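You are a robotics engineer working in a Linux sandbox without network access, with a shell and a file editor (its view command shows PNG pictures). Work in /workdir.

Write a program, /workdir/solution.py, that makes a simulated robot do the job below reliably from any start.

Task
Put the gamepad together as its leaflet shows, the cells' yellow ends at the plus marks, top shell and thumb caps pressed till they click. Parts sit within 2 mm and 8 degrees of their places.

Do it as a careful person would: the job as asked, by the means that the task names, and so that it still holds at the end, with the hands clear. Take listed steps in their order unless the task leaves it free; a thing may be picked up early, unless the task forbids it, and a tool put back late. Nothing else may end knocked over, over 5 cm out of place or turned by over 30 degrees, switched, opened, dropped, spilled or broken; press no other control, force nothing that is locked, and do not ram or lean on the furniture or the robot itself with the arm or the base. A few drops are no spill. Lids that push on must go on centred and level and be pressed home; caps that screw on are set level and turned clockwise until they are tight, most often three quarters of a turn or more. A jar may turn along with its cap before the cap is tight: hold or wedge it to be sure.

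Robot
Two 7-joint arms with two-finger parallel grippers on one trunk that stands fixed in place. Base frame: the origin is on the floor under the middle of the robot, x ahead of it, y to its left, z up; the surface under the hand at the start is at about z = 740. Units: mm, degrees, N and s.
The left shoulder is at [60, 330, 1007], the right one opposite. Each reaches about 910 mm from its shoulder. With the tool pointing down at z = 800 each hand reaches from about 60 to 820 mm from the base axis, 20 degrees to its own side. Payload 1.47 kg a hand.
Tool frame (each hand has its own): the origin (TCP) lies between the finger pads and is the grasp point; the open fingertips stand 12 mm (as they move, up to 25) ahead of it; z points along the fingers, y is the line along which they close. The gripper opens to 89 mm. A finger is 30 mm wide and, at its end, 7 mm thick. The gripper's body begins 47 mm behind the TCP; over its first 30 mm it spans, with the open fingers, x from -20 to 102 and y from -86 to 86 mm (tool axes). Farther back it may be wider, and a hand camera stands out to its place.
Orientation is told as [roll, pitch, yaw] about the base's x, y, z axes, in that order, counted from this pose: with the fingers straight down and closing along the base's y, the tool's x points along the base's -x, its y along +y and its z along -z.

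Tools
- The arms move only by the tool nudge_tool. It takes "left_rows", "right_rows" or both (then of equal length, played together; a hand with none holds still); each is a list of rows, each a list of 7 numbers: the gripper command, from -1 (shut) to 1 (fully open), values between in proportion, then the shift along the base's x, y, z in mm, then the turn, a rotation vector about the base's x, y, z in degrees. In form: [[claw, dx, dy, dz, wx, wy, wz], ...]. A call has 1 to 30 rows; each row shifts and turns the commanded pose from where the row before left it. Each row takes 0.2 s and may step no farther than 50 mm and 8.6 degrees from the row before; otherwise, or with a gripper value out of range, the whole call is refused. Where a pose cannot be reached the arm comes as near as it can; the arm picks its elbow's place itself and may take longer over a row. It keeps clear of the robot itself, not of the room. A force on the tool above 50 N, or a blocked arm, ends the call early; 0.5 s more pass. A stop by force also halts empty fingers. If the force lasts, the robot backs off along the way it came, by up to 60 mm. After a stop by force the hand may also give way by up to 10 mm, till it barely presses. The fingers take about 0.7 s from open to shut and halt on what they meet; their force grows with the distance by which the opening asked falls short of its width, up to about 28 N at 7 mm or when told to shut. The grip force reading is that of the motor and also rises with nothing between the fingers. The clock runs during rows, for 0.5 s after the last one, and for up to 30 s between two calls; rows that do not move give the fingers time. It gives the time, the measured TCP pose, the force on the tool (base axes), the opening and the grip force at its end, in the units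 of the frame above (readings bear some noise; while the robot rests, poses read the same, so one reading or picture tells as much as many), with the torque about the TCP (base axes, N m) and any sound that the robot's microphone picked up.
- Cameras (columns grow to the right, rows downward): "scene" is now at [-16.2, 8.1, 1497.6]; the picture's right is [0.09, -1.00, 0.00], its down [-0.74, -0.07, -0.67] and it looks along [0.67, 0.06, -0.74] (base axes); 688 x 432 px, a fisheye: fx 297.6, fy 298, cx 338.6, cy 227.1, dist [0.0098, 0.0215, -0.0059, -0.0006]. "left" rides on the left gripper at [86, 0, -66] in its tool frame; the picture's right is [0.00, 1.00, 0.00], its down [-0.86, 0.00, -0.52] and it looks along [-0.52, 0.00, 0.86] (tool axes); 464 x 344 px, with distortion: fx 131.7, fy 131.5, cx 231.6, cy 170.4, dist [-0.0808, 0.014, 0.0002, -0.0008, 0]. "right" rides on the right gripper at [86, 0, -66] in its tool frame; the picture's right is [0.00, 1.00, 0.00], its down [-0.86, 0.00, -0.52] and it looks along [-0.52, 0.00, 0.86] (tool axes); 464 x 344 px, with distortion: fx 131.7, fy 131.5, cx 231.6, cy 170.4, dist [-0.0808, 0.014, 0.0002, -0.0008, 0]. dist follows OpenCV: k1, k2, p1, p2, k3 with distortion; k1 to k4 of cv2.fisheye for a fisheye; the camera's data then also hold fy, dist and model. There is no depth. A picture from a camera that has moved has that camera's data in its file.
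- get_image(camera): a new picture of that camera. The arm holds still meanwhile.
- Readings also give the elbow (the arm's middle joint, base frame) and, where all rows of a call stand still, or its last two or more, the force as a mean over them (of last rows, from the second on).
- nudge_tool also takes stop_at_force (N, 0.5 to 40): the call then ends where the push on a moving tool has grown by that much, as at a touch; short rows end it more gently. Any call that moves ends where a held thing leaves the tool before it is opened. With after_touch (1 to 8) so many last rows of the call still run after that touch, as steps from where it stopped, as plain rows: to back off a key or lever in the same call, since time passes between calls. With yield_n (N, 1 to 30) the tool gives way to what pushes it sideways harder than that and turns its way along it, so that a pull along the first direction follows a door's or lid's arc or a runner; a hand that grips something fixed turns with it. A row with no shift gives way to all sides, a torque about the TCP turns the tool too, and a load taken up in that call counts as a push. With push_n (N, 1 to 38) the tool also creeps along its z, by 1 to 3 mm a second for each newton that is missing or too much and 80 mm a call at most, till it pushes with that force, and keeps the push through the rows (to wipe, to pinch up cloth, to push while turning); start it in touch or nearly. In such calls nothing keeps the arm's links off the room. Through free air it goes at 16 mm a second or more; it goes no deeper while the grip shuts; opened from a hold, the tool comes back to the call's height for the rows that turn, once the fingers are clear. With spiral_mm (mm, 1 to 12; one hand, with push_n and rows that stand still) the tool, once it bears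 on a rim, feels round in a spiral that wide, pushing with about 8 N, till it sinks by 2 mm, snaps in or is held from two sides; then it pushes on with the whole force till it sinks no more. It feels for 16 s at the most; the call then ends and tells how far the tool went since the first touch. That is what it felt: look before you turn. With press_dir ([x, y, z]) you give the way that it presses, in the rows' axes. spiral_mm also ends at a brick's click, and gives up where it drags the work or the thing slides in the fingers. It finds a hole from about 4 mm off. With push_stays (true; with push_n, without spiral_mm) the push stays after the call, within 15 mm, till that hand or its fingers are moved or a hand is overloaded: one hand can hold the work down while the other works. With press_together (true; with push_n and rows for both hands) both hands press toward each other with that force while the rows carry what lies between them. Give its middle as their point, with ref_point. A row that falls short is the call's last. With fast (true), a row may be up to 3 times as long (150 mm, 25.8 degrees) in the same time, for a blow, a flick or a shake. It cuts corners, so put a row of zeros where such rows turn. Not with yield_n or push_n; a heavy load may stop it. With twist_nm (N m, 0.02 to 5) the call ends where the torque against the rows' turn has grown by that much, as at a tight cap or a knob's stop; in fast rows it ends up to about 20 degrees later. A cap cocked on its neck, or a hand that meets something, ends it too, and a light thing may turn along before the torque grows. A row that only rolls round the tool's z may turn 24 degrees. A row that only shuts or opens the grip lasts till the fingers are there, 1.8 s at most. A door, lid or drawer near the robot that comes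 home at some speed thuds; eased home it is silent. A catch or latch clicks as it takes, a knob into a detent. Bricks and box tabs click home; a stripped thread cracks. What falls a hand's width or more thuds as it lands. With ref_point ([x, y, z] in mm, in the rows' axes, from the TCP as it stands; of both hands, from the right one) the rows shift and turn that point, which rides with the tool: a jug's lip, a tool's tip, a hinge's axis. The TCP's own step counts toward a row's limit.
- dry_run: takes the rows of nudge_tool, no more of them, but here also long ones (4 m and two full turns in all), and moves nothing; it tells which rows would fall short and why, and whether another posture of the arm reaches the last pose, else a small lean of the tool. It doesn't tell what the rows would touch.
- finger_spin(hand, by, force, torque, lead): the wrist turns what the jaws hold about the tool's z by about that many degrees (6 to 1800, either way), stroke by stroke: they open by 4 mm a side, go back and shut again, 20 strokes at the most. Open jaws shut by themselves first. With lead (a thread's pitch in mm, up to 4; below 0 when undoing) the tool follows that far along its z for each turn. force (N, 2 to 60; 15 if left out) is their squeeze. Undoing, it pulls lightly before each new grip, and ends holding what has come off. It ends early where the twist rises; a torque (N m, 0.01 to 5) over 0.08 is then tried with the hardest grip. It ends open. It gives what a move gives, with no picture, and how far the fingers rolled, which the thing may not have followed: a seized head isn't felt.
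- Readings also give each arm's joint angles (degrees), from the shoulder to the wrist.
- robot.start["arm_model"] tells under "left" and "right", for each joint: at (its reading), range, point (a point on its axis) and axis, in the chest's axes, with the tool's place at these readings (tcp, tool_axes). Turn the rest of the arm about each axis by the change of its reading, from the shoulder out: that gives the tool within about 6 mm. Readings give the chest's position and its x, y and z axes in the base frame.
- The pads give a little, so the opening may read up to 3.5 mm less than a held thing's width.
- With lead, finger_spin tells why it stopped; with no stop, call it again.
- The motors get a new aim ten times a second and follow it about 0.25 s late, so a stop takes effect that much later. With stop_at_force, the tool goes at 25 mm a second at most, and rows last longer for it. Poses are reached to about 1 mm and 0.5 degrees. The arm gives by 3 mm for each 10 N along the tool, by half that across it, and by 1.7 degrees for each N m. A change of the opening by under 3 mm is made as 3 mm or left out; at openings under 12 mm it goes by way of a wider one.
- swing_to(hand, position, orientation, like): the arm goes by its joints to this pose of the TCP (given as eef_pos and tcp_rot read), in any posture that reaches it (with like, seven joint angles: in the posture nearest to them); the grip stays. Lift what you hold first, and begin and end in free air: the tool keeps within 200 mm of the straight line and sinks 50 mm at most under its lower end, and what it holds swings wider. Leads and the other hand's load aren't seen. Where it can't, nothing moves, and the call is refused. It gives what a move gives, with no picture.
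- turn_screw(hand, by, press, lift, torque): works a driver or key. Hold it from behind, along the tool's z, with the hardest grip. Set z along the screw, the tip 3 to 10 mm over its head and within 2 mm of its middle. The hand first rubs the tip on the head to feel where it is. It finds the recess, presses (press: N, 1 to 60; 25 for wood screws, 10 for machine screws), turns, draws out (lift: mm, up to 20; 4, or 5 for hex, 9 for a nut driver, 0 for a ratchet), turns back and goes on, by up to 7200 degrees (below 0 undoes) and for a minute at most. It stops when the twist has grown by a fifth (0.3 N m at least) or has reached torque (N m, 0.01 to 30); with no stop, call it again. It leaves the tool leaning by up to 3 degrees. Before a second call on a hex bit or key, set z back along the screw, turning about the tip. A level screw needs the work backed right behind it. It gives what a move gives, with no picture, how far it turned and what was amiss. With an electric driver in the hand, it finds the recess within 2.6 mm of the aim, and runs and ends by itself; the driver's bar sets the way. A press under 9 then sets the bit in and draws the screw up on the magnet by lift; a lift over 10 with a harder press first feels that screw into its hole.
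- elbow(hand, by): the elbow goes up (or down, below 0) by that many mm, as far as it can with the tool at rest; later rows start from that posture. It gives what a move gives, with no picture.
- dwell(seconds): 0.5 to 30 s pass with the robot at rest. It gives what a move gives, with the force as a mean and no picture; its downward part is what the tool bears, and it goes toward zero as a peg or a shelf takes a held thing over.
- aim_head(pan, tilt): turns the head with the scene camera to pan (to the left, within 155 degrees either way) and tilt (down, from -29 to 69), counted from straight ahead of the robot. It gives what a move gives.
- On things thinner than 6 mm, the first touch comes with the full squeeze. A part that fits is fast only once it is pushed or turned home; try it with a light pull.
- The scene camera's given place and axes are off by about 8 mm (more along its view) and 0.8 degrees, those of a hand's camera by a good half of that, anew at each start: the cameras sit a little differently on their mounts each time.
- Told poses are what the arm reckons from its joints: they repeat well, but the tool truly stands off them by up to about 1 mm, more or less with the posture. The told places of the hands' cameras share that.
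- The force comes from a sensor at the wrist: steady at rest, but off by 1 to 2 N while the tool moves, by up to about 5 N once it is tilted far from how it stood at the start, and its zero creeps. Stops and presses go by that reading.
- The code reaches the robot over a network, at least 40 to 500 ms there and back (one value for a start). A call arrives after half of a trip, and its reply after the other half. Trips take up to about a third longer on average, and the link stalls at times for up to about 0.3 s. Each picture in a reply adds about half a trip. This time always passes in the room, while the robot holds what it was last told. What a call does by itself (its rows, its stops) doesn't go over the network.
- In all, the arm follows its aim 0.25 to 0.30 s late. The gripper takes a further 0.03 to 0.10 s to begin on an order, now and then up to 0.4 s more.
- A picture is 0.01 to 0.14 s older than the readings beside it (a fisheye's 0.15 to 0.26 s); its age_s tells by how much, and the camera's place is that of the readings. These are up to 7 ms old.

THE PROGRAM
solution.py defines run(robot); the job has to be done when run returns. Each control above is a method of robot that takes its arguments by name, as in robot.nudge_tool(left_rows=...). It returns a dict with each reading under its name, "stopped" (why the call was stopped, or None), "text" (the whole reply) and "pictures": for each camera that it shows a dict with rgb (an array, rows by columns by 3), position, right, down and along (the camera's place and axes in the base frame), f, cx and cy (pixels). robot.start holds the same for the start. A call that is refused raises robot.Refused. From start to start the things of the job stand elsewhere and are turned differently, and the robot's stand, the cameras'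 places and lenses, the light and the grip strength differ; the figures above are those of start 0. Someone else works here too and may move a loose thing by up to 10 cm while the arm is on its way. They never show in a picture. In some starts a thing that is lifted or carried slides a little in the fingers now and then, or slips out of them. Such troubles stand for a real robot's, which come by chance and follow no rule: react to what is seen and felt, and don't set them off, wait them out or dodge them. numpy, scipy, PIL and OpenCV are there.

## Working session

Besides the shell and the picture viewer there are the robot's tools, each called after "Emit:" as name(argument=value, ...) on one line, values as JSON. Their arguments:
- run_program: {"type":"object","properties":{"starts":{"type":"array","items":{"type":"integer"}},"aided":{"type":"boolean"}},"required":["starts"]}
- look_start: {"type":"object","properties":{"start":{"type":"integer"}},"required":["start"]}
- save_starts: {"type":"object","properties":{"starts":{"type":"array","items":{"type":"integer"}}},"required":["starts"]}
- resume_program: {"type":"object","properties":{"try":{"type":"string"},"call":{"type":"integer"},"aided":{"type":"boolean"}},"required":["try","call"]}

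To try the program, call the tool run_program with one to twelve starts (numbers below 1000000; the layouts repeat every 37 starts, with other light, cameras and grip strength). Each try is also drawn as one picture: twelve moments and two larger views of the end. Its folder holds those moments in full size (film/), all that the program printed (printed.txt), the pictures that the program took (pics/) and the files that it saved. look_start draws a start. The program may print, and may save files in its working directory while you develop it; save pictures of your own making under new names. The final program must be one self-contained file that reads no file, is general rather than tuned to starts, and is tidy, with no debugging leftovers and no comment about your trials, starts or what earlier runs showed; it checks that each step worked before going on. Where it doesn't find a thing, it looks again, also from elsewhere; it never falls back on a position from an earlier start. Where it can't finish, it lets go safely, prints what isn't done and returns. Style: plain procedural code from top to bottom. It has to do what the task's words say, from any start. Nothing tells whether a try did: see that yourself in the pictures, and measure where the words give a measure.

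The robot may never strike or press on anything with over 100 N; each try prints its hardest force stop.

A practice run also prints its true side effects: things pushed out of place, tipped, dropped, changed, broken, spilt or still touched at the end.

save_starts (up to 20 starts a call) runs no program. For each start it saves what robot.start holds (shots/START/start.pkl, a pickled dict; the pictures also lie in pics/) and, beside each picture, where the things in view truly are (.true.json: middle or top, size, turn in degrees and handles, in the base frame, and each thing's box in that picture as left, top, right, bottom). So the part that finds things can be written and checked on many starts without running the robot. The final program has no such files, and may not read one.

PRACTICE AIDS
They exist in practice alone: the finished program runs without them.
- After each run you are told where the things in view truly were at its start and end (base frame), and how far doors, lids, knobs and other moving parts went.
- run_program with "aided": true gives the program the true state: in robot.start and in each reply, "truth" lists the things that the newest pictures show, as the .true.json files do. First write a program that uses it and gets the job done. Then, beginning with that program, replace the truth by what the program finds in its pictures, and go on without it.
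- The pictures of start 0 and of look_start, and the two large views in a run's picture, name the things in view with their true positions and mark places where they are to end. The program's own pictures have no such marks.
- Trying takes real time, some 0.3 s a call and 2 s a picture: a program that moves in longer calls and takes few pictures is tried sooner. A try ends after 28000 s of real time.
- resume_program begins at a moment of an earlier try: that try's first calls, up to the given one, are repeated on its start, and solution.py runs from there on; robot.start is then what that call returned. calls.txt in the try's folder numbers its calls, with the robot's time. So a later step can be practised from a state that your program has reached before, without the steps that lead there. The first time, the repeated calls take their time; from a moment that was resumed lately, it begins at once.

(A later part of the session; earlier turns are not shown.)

View /workdir/runs/043_start218/film.png

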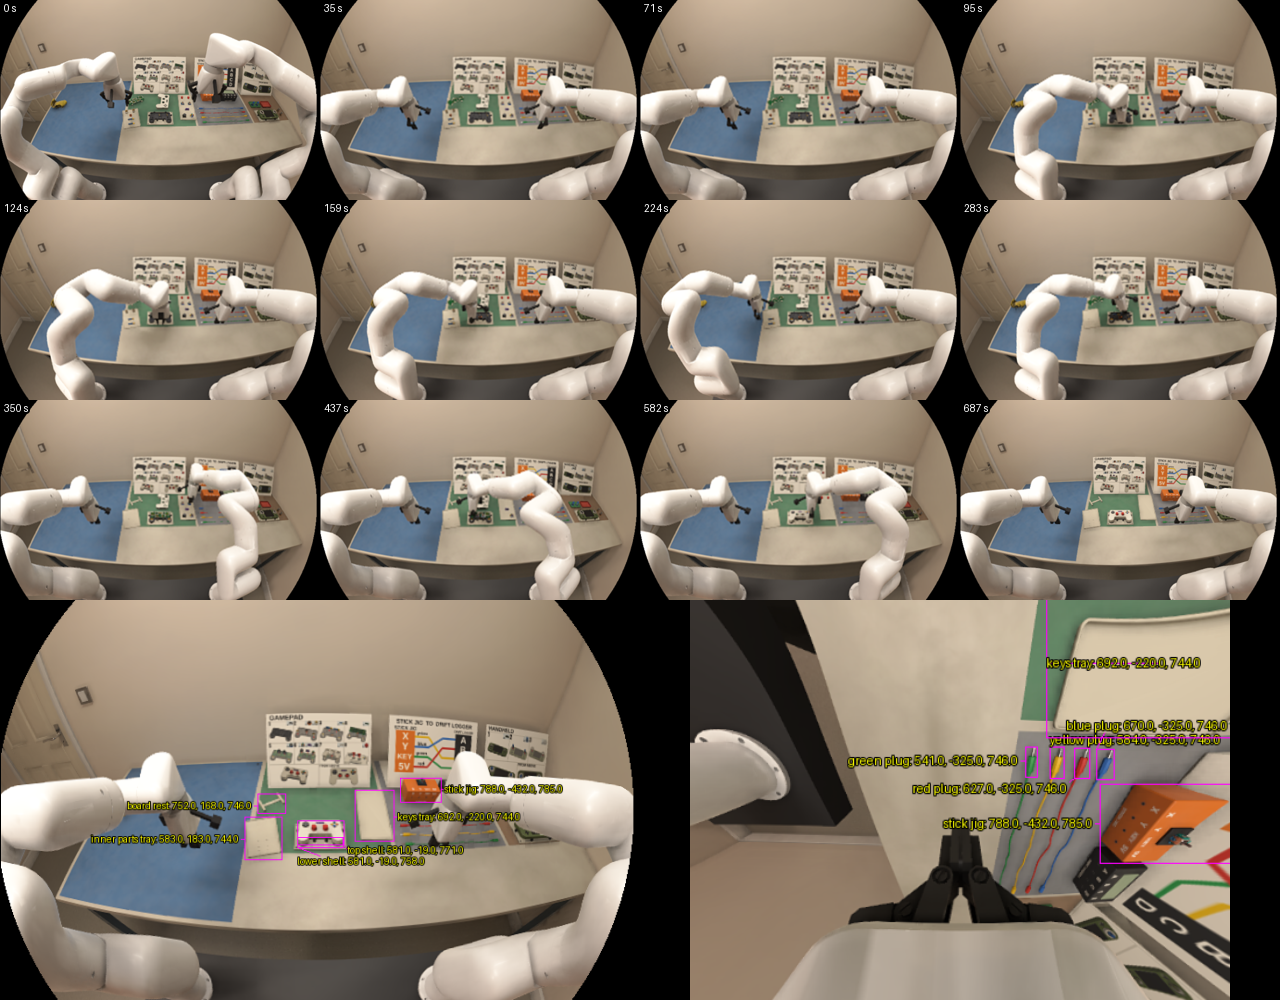

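View /tmp/cells.png

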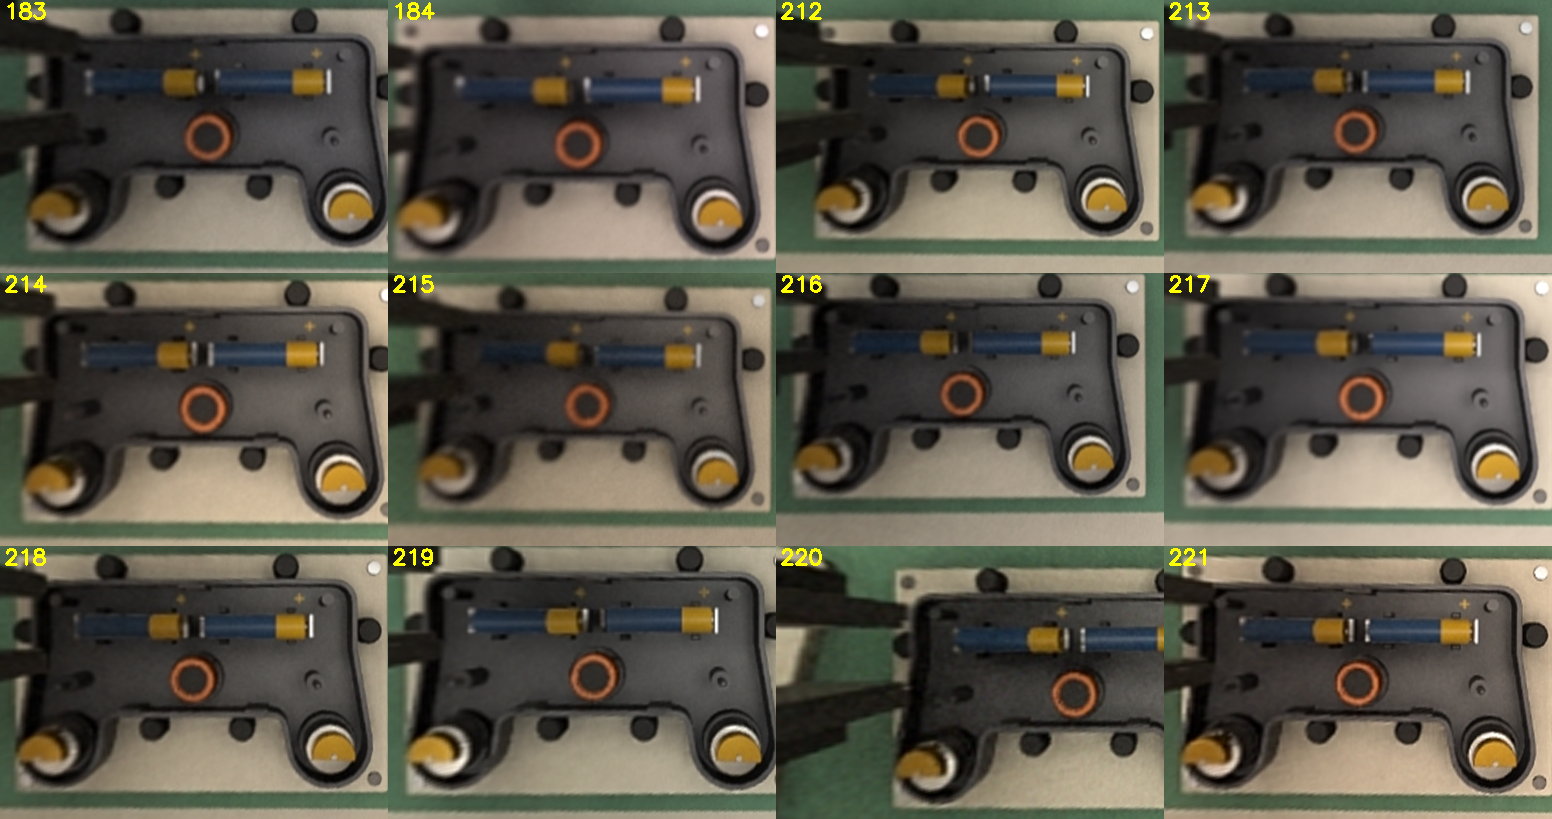

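View /tmp/ver0.png

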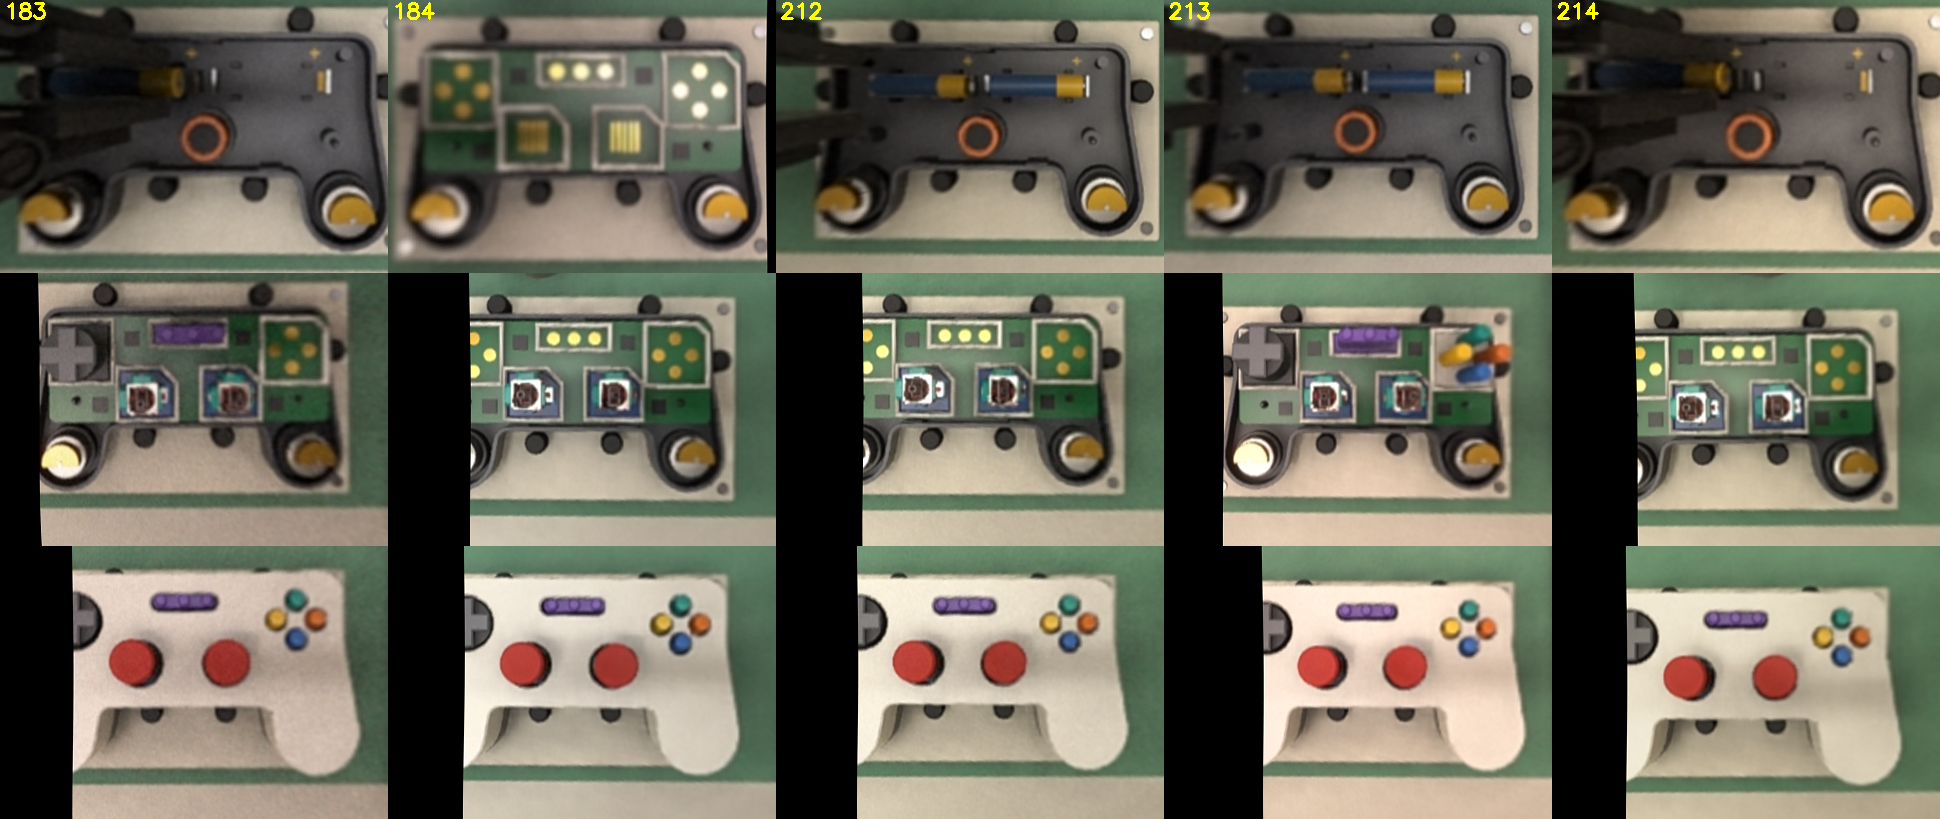

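View /tmp/ver1.png

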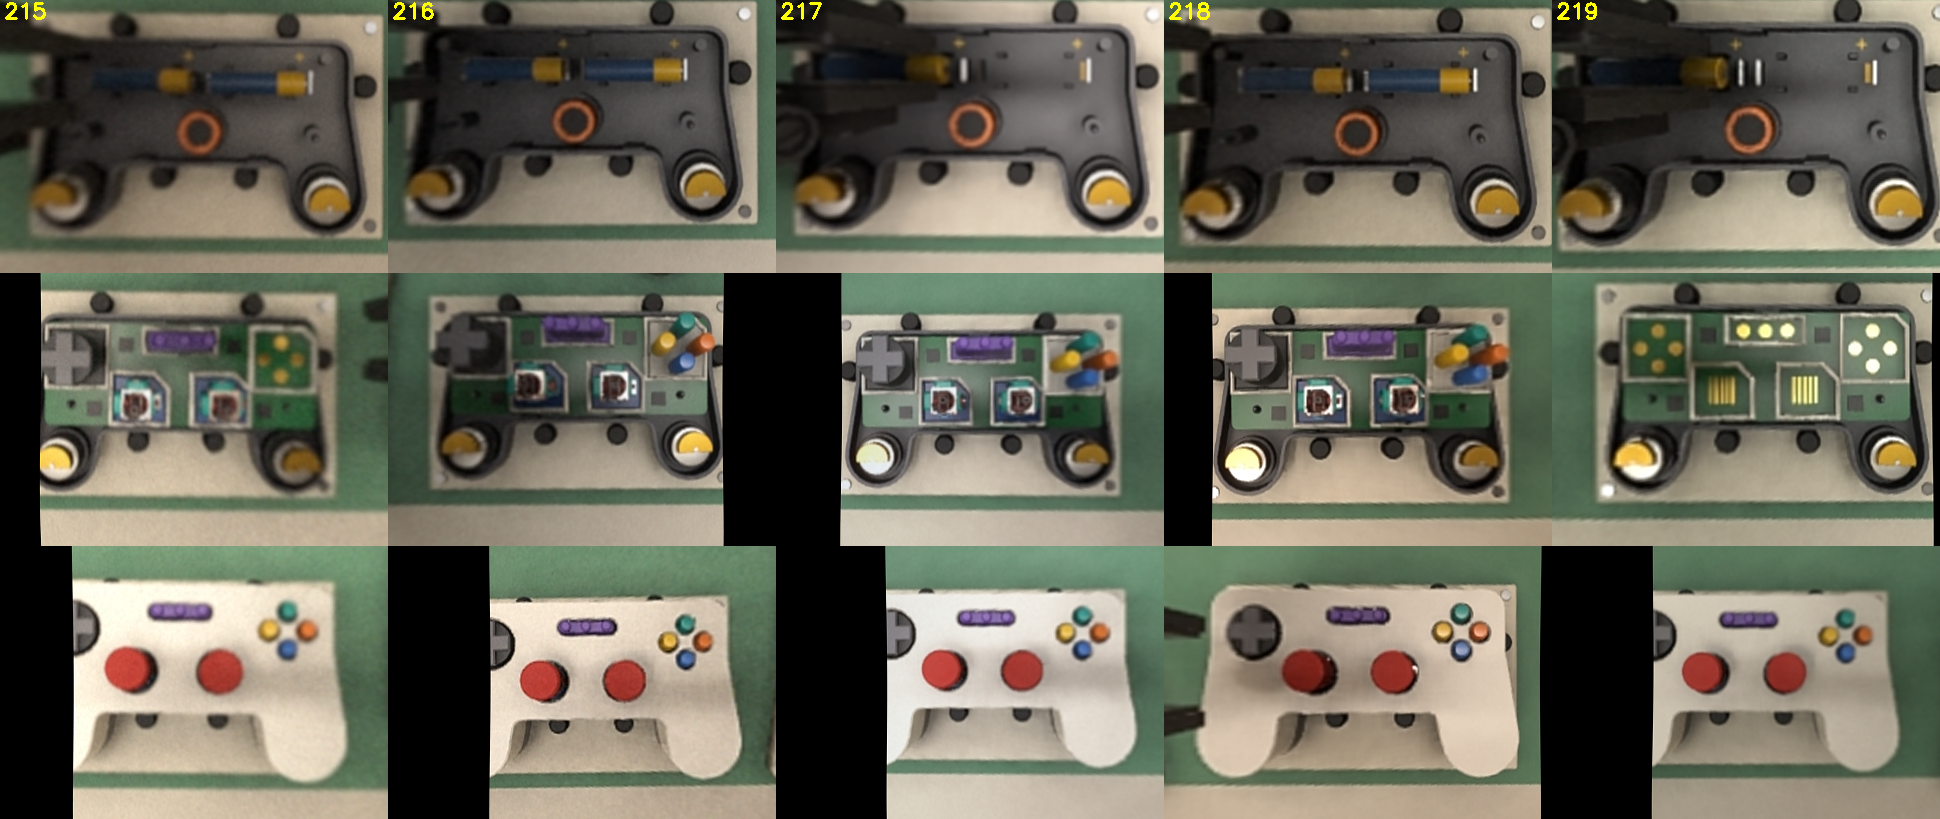

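View /tmp/ver2.png

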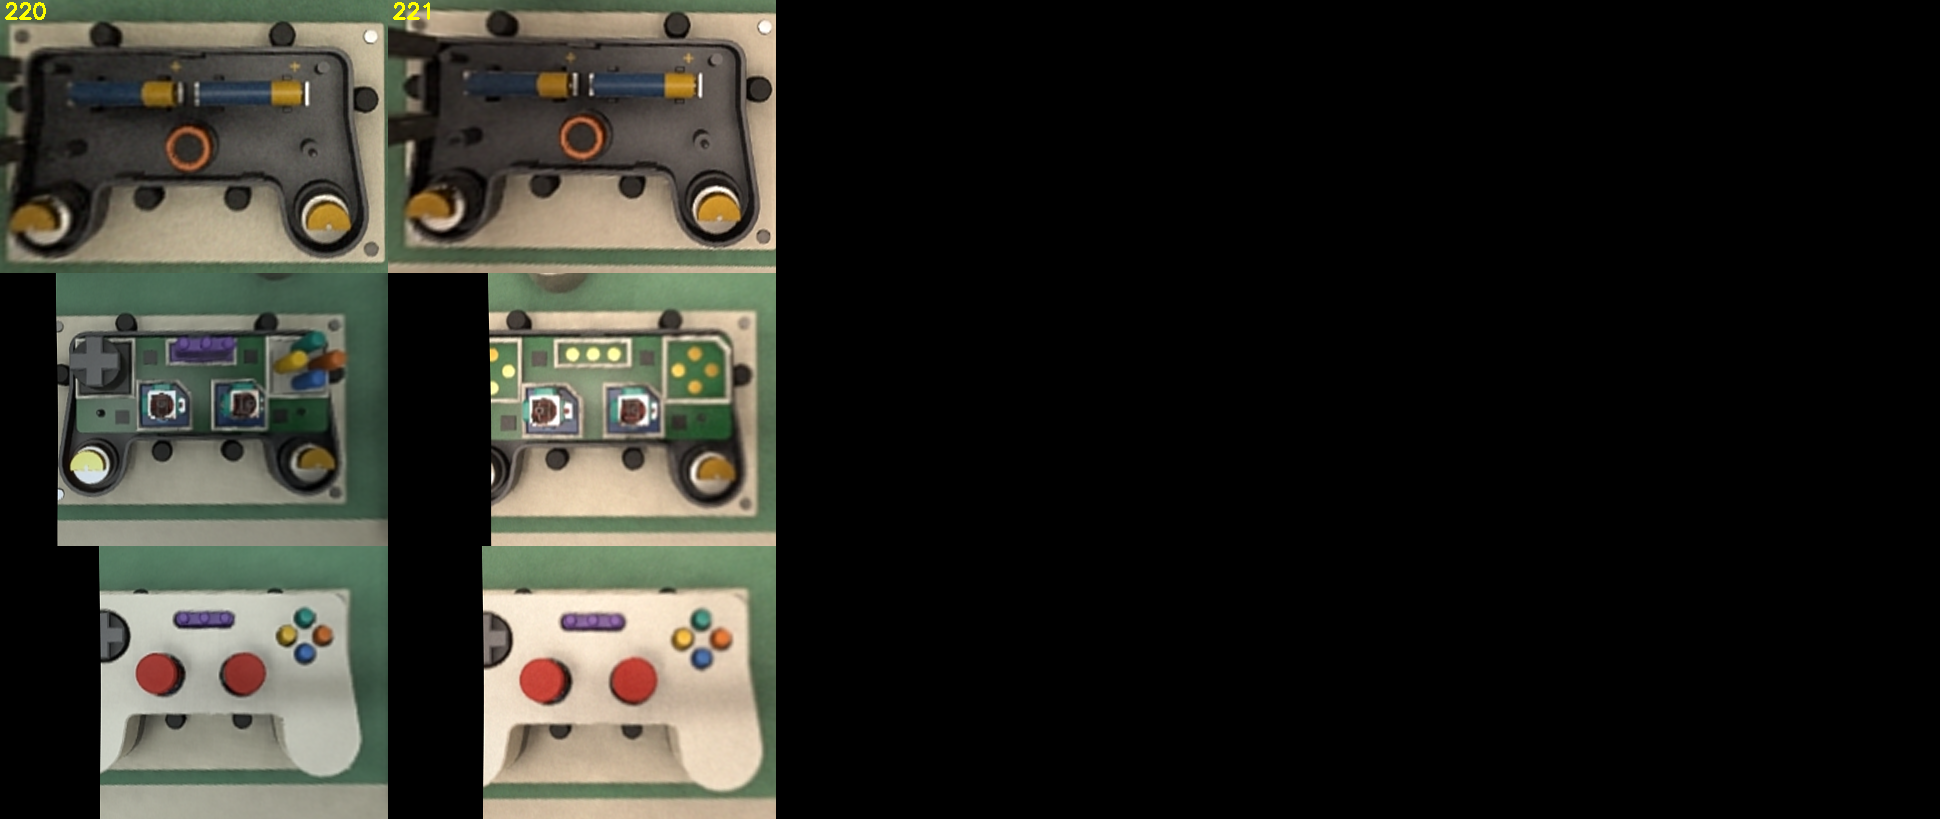

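```bash
cd /workdir && grep -n "^def " solution.py | tr '\n' ';' | cut -c1-6000; echo; grep -n "stop_at_force\|push_n" solution.py; cat runs/043_start218/pics/181_left.json; ls runs/043_start218/pics | wc -l; cat src/hooks.py 2>/dev/null | head -60; ls src dev
```

```text
16:def frame(at=(0, 0, 0), yaw=0.0, turn=(0, 0, 0)):;25:def carry(pose, points):;29:def inv(pose):;33:def turn_of(pose):;37:def yaw_of(pose):;41:def tilt_of(pose):;45:def wrap(angle, period=360.0):;49:def norm(vector):;53:def distance(thing, point):;57:def apart(one, other):;64:def circle(x, y, radius, start=0.0, end=360.0):;70:def oblong(x, y, half_x, half_y, cut=0.0):;76:def grown(outline, by):;83:def raised(outline, z):;87:def flat(outline, z, colour, holes=()):;91:def swept(outline, profile, colour):;105:def solid(outline, profile, colour, top=None):;111:def block(outline, z0, z1, colour, top=None):;115:def moved(faces, pose):;119:def mesh(faces):;152:def shell_outline():;158:def fixture_faces():;166:def lower_shell_faces():;187:def board_faces():;208:def speaker_faces():;213:def motor_faces():;218:def cell_faces():;224:def stick_faces():;236:def direction_pad_faces():;243:def button_pad_faces():;251:def menu_strip_faces():;258:def top_shell_faces():;270:def thumb_cap_faces():;276:def finger_faces():;286:def spec(faces, rest=TRAY, period=360, width=0.0, hold=(0, 0, 0), jaws=(0, 180), pitch=0.0, back=0.0,;353:def new_thing(name, pose=None):;357:def tumbled(name):;381:def new_camera(picture, mount):;392:def project(camera, points):;404:def balanced(rgb):;412:def seen_pose(view, body):;418:def openness(view, body):;423:def window(view, bodies, scale):;434:def draw(view, bodies, box):;480:def softened(image, view, scale):;485:def shrunk(image, by):;489:def slopes(view, bodies, box, scale, drawing, motions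):;514:def patches(image, keep=None):;519:def compare(view, bodies, subjects, motions, scale):;557:def fit(views, loose, others=(), scales=(2, 1), mount=None):;591:def tints(rgb):;597:def from_above(view, middle, half, cell):;609:def top_view(thing, cell):;622:def heights(things, points):;633:def candidates(view, thing, rest, allowed):;669:def likeness(view, thing, others=()):;690:def weight_yaw(view, motor):;707:def judge(views, thing, spreads, others=(), scales=(2, 1)):;717:def trust(thing):;730:def order(rig, control, **arguments):;740:def hand_pose(rig, hand):;746:def opening(rig, hand):;750:def tip_drop(width):;755:def tip_corners(width):;760:def from_shoulder(hand, point):;764:def bearing(hand, point):;769:def stretch(hand, pose):;776:def lean_and_yaw(pose):;782:def twist(hand, pose):;787:def reachable(hand, pose):;791:def within_reach(hand, pose):;802:def shifted(pose, x=0.0, y=0.0, z=0.0):;806:def send(rig, hand, rows, **options):;820:def move(rig, hand, *goals, step=45.0, **options):;841:def rise(rig, hand, height):;846:def arrived(rig, hand, pose):;850:def push(rig, hand, force, shifts):;856:def set_claw(rig, hand, width):;860:def grip(rig, hand, width):;866:def swing_aside(rig, hand):;879:def park(rig, hand):;887:def take_turn(rig, hand):;896:def camera_pose(picture):;902:def look(rig, hand):;911:def viewpoint(rig, hand, point, yaw, height, back=0.0):;917:def skyline(rig):;922:def travel(rig, hand, goal, hanging=26.0, step=45.0):;932:def scenery(rig, subject):;938:def level(pose):;942:def follow(rig, views, host, held=(), hidden=False):;953:def calibrate(rig, hand):;996:def nearer_hand(point):;1000:def look_down(rig, hand, point, height, back):;1007:def may_lie_at(rig, kind, points):;1019:def ground_under(things, part):;1025:def search(rig, views, model, rest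):;1042:def best_first(things):;1046:def mistaken(rig, view, part):;1058:def confirm(rig, view, guesses):;1068:def sweeps(near, widely):;1074:def leads_to(things):;1078:def locate(rig, kind, near=None, astray=False):;1108:def clear_spot(rig):;1116:def plus_end(views, shell, place):;1123:def set_up(rig):;1147:def hold_pose(part, jaws, slide=0.0, roll=0.0, pitch=0.0):;1157:def plan_grasp(hand, part, seat):;1173:def holding(rig, hand, part):;1177:def tips_height(pose, part):;1181:def hover(rig, hand, part, grasp):;1188:def lift(rig, hand, part, hold):;1204:def pick(rig, part, view, seat, seen_twice):;1223:def carry_over(rig, hand, part, pose, height):;1231:def release(rig, hand, part):;1240:def put_down(rig, hand, part, pose):;1249:def next_offset(missed, play, doubt):;1258:def measure_hold(rig, views, part):;1269:def insert(rig, hand, part, host, place):;1296:def upright_hand(rig, point):;1303:def turn_in_seat(rig, part, by):;1316:def yaw_in_seat(rig, part, seat):;1331:def inspect(rig, part, seat):;1343:def press_home(rig, part, seat):;1369:def measure_seat(rig, hand, kind, host):;1385:def lies_ready(part):;1396:def hand_points(widest, width):;1404:def clearance(maps, middle, points):;1410:def pinch(points, tips, above=0.5):;1423:def surroundings(rig, part, view):;1432:def plan_fetch(rig, part, view, home, tried):;1465:def tip_up(rig, part, spot):;1484:def lay_out(rig, part, view, home, tried):;1516:def put_in(rig, kind, host, place):;1551:def let_go(rig):;1560:def new_rig(robot):;1572:def assemble(rig):;1582:def run(robot):;

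852:    send(rig, hand, [[*shift, 0, 0, 0, 0] for shift in shifts], push_n=force)
973:    if move(rig, hand, shifted(spot, z=-10), step=1.2, stop_at_force=3):
1191:    move(rig, hand, shifted(grasp, z=top + 4 - tips_height(grasp, part)), step=6, stop_at_force=5)
1192:    if move(rig, hand, grasp, step=4, stop_at_force=5) and tips_height(hand_pose(rig, hand), part) > top - 3:
1244:        move(rig, hand, shifted(rig.aim[hand], z=-20), step=1.2, stop_at_force=3)
1286:            move(rig, hand, shifted(aside, z=lowest), step=0.7 + above / 25, stop_at_force=3)
1310:    if not move(rig, hand, grasp, step=3, stop_at_force=5):
1353:    if not move(rig, hand, shifted(spot, z=-4), step=0.9, stop_at_force=3):
1365:        move(rig, hand, shifted(spot, z=-4), step=0.9, stop_at_force=3)
1475:        move(rig, hand, grasp, step=3, stop_at_force=4)
1478:            move(rig, hand, shifted(turned, z=-4), step=1.2, stop_at_force=3)
1497:    move(rig, hand, grasp, step=3, stop_at_force=4)
1556:        move(rig, hand, shifted(rig.aim[hand], z=TABLE - rig.aim[hand][2, 3]), step=2, stop_at_force=3)
174
dev:
a.pkl
a.png
ab.py
aided.py
b.pkl
b.png
ba.py
ba2.py
base.py
bm.py
bm2.py
bm3.py
bm4.py
bm5.py
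c.png
cam.py
capa.py
capb.py
capx.py
crops.py
cs.py
drop.py
dv.py
ed.py
eh.py
ev.py
exp1.py
hooks.py
hp.py
hy.py
inhand.py
lib.py
mL.npy
mR.npy
models_v.py
mos.py
motors.pkl
mv.py
mx.py
my.py
my2.py
my3.py
my4.py
my5.pkl
my5.py
my6.py
o_motor.py
o_stick.py
res.py
sd.py
sh2.py
sh3.py
shadow.py
shape.py
show.py
sm.py
so.py
spk.py
stats.py
stats2.py
t1.py
t10.py
t11.py
t2.log
t2.py
t3.log
t3.py
t4.py
t5.py
t6.py
t7.py
t8.py
t9.py
tf.py
th.py
th2.py
th3.py
ti.py
ti2.py
ti3.py
tm.py
tm2.py
tob.py
topx.py
tp.py
ts.pkl
ts.py
ts2.py
ts3.py
ts4.py
ts5.py
ty.py
tz.py
ver.py
ver2.py
vf.py
vk.py
vk2.py
vm.py
vq.py
vw.py

src:
10_geom.py
20_models.py
25_parts.py
30_vision.py
35_search.py
40_motion.py
50_sight.py
60_find.py
70_job.pycat: runs/043_start218/pics/181_left.json: No such file or directory
```

```bash
cd /workdir && awk '{printf "%s:%s:%s ", $1,$2,substr($4,1,3)} NR%12==0{print ""}' runs/043_start218/calls.txt
```

```text
1:1.2:nud 2:3.9:swi 3:5.0:nud 4:7.3:swi 5:9.6:nud 6:9.8:get 7:11.7:nud 8:11.9:get 9:13.8:nud 10:14.0:get 11:16.9:nud 12:19.2:nud 
13:19.4:get 14:21.3:nud 15:21.5:get 16:23.4:nud 17:23.6:get 18:34.8:nud 19:37.7:nud 20:37.8:get 21:46.7:nud 22:46.9:get 23:50.6:nud 24:50.8:get 
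25:52.5:nud 26:52.7:get 27:56.4:nud 28:56.6:get 29:58.3:nud 30:58.5:get 31:61.5:nud 32:63.6:nud 33:65.5:nud 34:66.8:nud 35:70.9:nud 36:76.8:nud 
37:76.9:get 38:80.7:nud 39:80.8:get 40:82.6:nud 41:82.7:get 42:86.5:nud 43:86.6:get 44:88.4:nud 45:88.5:get 46:91.6:nud 47:93.4:nud 48:95.2:nud 
49:96.5:nud 50:100.5:nud 51:100.7:get 52:104.1:nud 53:104.2:get 54:108.5:nud 55:108.7:get 56:109.7:nud 57:111.2:nud 58:112.3:nud 59:113.8:nud 60:117.1:nud 
61:117.2:get 62:118.8:nud 63:120.1:nud 64:121.0:nud 65:122.5:nud 66:124.2:nud 67:124.4:get 68:128.6:nud 69:132.0:nud 70:133.3:nud 71:142.2:nud 72:142.3:get 
73:145.8:nud 74:145.9:get 75:147.0:nud 76:148.7:nud 77:150.0:nud 78:151.4:nud 79:154.7:nud 80:154.9:get 81:156.9:nud 82:158.8:nud 83:159.9:nud 84:161.4:nud 
85:163.1:nud 86:163.2:get 87:165.5:nud 88:168.9:nud 89:170.2:nud 90:178.7:nud 91:178.8:get 92:181.8:nud 93:181.9:get 94:185.0:nud 95:185.2:get 96:186.4:nud 
97:188.1:nud 98:189.2:nud 99:190.5:nud 100:194.4:nud 101:194.5:get 102:196.5:nud 103:198.4:nud 104:200.0:nud 105:201.5:nud 106:203.2:nud 107:203.3:get 108:205.6:nud 
109:208.8:nud 110:210.1:nud 111:224.5:nud 112:224.6:get 113:228.0:nud 114:228.2:get 115:229.2:nud 116:230.7:nud 117:231.8:nud 118:233.3:nud 119:236.6:nud 120:236.7:get 
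121:238.6:nud 122:242.0:nud 123:243.1:nud 124:244.6:nud 125:246.2:nud 126:246.4:get 127:248.4:nud 128:251.6:nud 129:252.9:nud 130:265.6:nud 131:265.8:get 132:268.1:nud 
133:268.2:get 134:270.8:nud 135:271.0:get 136:274.4:nud 137:274.5:get 138:275.6:nud 139:277.0:nud 140:278.1:nud 141:279.4:nud 142:283.1:nud 143:283.2:get 144:285.0:nud 
145:288.1:nud 146:289.2:nud 147:290.6:nud 148:292.3:nud 149:292.5:get 150:294.5:nud 151:297.9:nud 152:299.2:nud 153:306.9:nud 154:307.0:get 155:310.7:nud 156:310.9:get 
157:312.0:nud 158:313.5:nud 159:315.3:nud 160:316.8:nud 161:320.7:nud 162:320.8:get 163:322.8:nud 164:325.2:nud 165:326.3:nud 166:327.8:nud 167:329.6:nud 168:329.7:get 
169:332.0:nud 170:335.0:nud 171:336.3:nud 172:344.0:nud 173:347.3:nud 174:347.4:get 175:350.3:nud 176:350.5:get 177:351.7:nud 178:353.6:nud 179:354.7:nud 180:356.0:nud 
181:360.1:nud 182:360.2:get 183:362.1:nud 184:364.8:nud 185:365.9:nud 186:367.4:nud 187:369.1:nud 188:369.3:get 189:371.3:nud 190:374.7:nud 191:376.0:nud 192:384.0:nud 
193:384.2:get 194:386.7:nud 195:386.9:get 196:389.8:nud 197:389.9:get 198:391.0:nud 199:392.8:nud 200:393.9:nud 201:395.2:nud 202:398.7:nud 203:398.9:get 204:400.7:nud 
205:403.4:nud 206:404.7:nud 207:406.2:nud 208:407.9:nud 209:408.0:get 210:410.1:nud 211:413.4:nud 212:414.7:nud 213:420.7:nud 214:420.9:get 215:423.5:nud 216:423.7:get 
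217:424.8:nud 218:426.5:nud 219:427.6:nud 220:429.1:nud 221:432.6:nud 222:432.7:get 223:434.7:nud 224:437.4:nud 225:438.4:nud 226:439.9:nud 227:441.6:nud 228:441.8:get 
229:443.9:nud 230:447.2:nud 231:448.5:nud 232:454.6:nud 233:454.8:get 234:457.7:nud 235:457.8:get 236:458.8:nud 237:460.3:nud 238:461.4:nud 239:462.7:nud 240:466.2:nud 
241:466.3:get 242:468.2:nud 243:470.9:nud 244:472.0:nud 245:473.5:nud 246:475.2:nud 247:475.3:get 248:477.4:nud 249:480.3:nud 250:481.6:nud 251:492.8:nud 252:492.9:get 
253:497.0:nud 254:497.1:get 255:498.4:nud 256:500.1:nud 257:501.1:nud 258:502.6:nud 259:505.9:nud 260:506.0:get 261:508.0:nud 262:510.8:nud 263:511.9:nud 264:513.4:nud 
265:515.1:nud 266:515.2:get 267:518.3:nud 268:521.5:nud 269:522.8:nud 270:531.5:nud 271:531.6:get 272:536.3:nud 273:536.4:get 274:541.0:nud 275:541.1:get 276:542.2:nud 
277:543.9:nud 278:545.6:nud 279:546.9:nud 280:551.2:nud 281:551.4:get 282:553.8:nud 283:558.2:nud 284:559.3:nud 285:560.8:nud 286:562.5:nud 287:562.7:get 288:565.1:nud 
289:567.8:nud 290:570.7:nud 291:572.0:nud 292:573.7:nud 293:575.0:nud 294:579.3:nud 295:579.4:get 296:582.4:nud 297:582.5:get 298:584.1:nud 299:584.2:get 300:591.4:nud 
301:591.5:get 302:592.7:nud 303:594.0:nud 304:595.3:nud 305:596.6:nud 306:601.1:nud 307:601.2:get 308:603.2:nud 309:604.8:nud 310:606.0:nud 311:609.2:nud 312:610.3:nud 
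313:611.8:nud 314:613.5:nud 315:613.6:get 316:619.8:nud 317:623.0:nud 318:625.9:nud 319:627.2:nud 320:629.2:nud 321:630.5:nud 322:635.0:nud 323:635.1:get 324:637.4:nud 
325:637.5:get 326:640.2:nud 327:640.3:get 328:641.9:nud 329:642.0:get 330:649.2:nud 331:649.3:get 332:650.4:nud 333:651.6:nud 334:652.7:nud 335:654.0:nud 336:658.1:nud 
337:658.2:get 338:660.4:nud 339:663.4:nud 340:664.5:nud 341:666.0:nud 342:667.6:nud 343:667.8:get 344:674.4:nud 345:677.1:nud 346:680.0:nud 347:681.3:nud 348:682.6:nud 
349:683.9:nud 350:687.0:nud 
```

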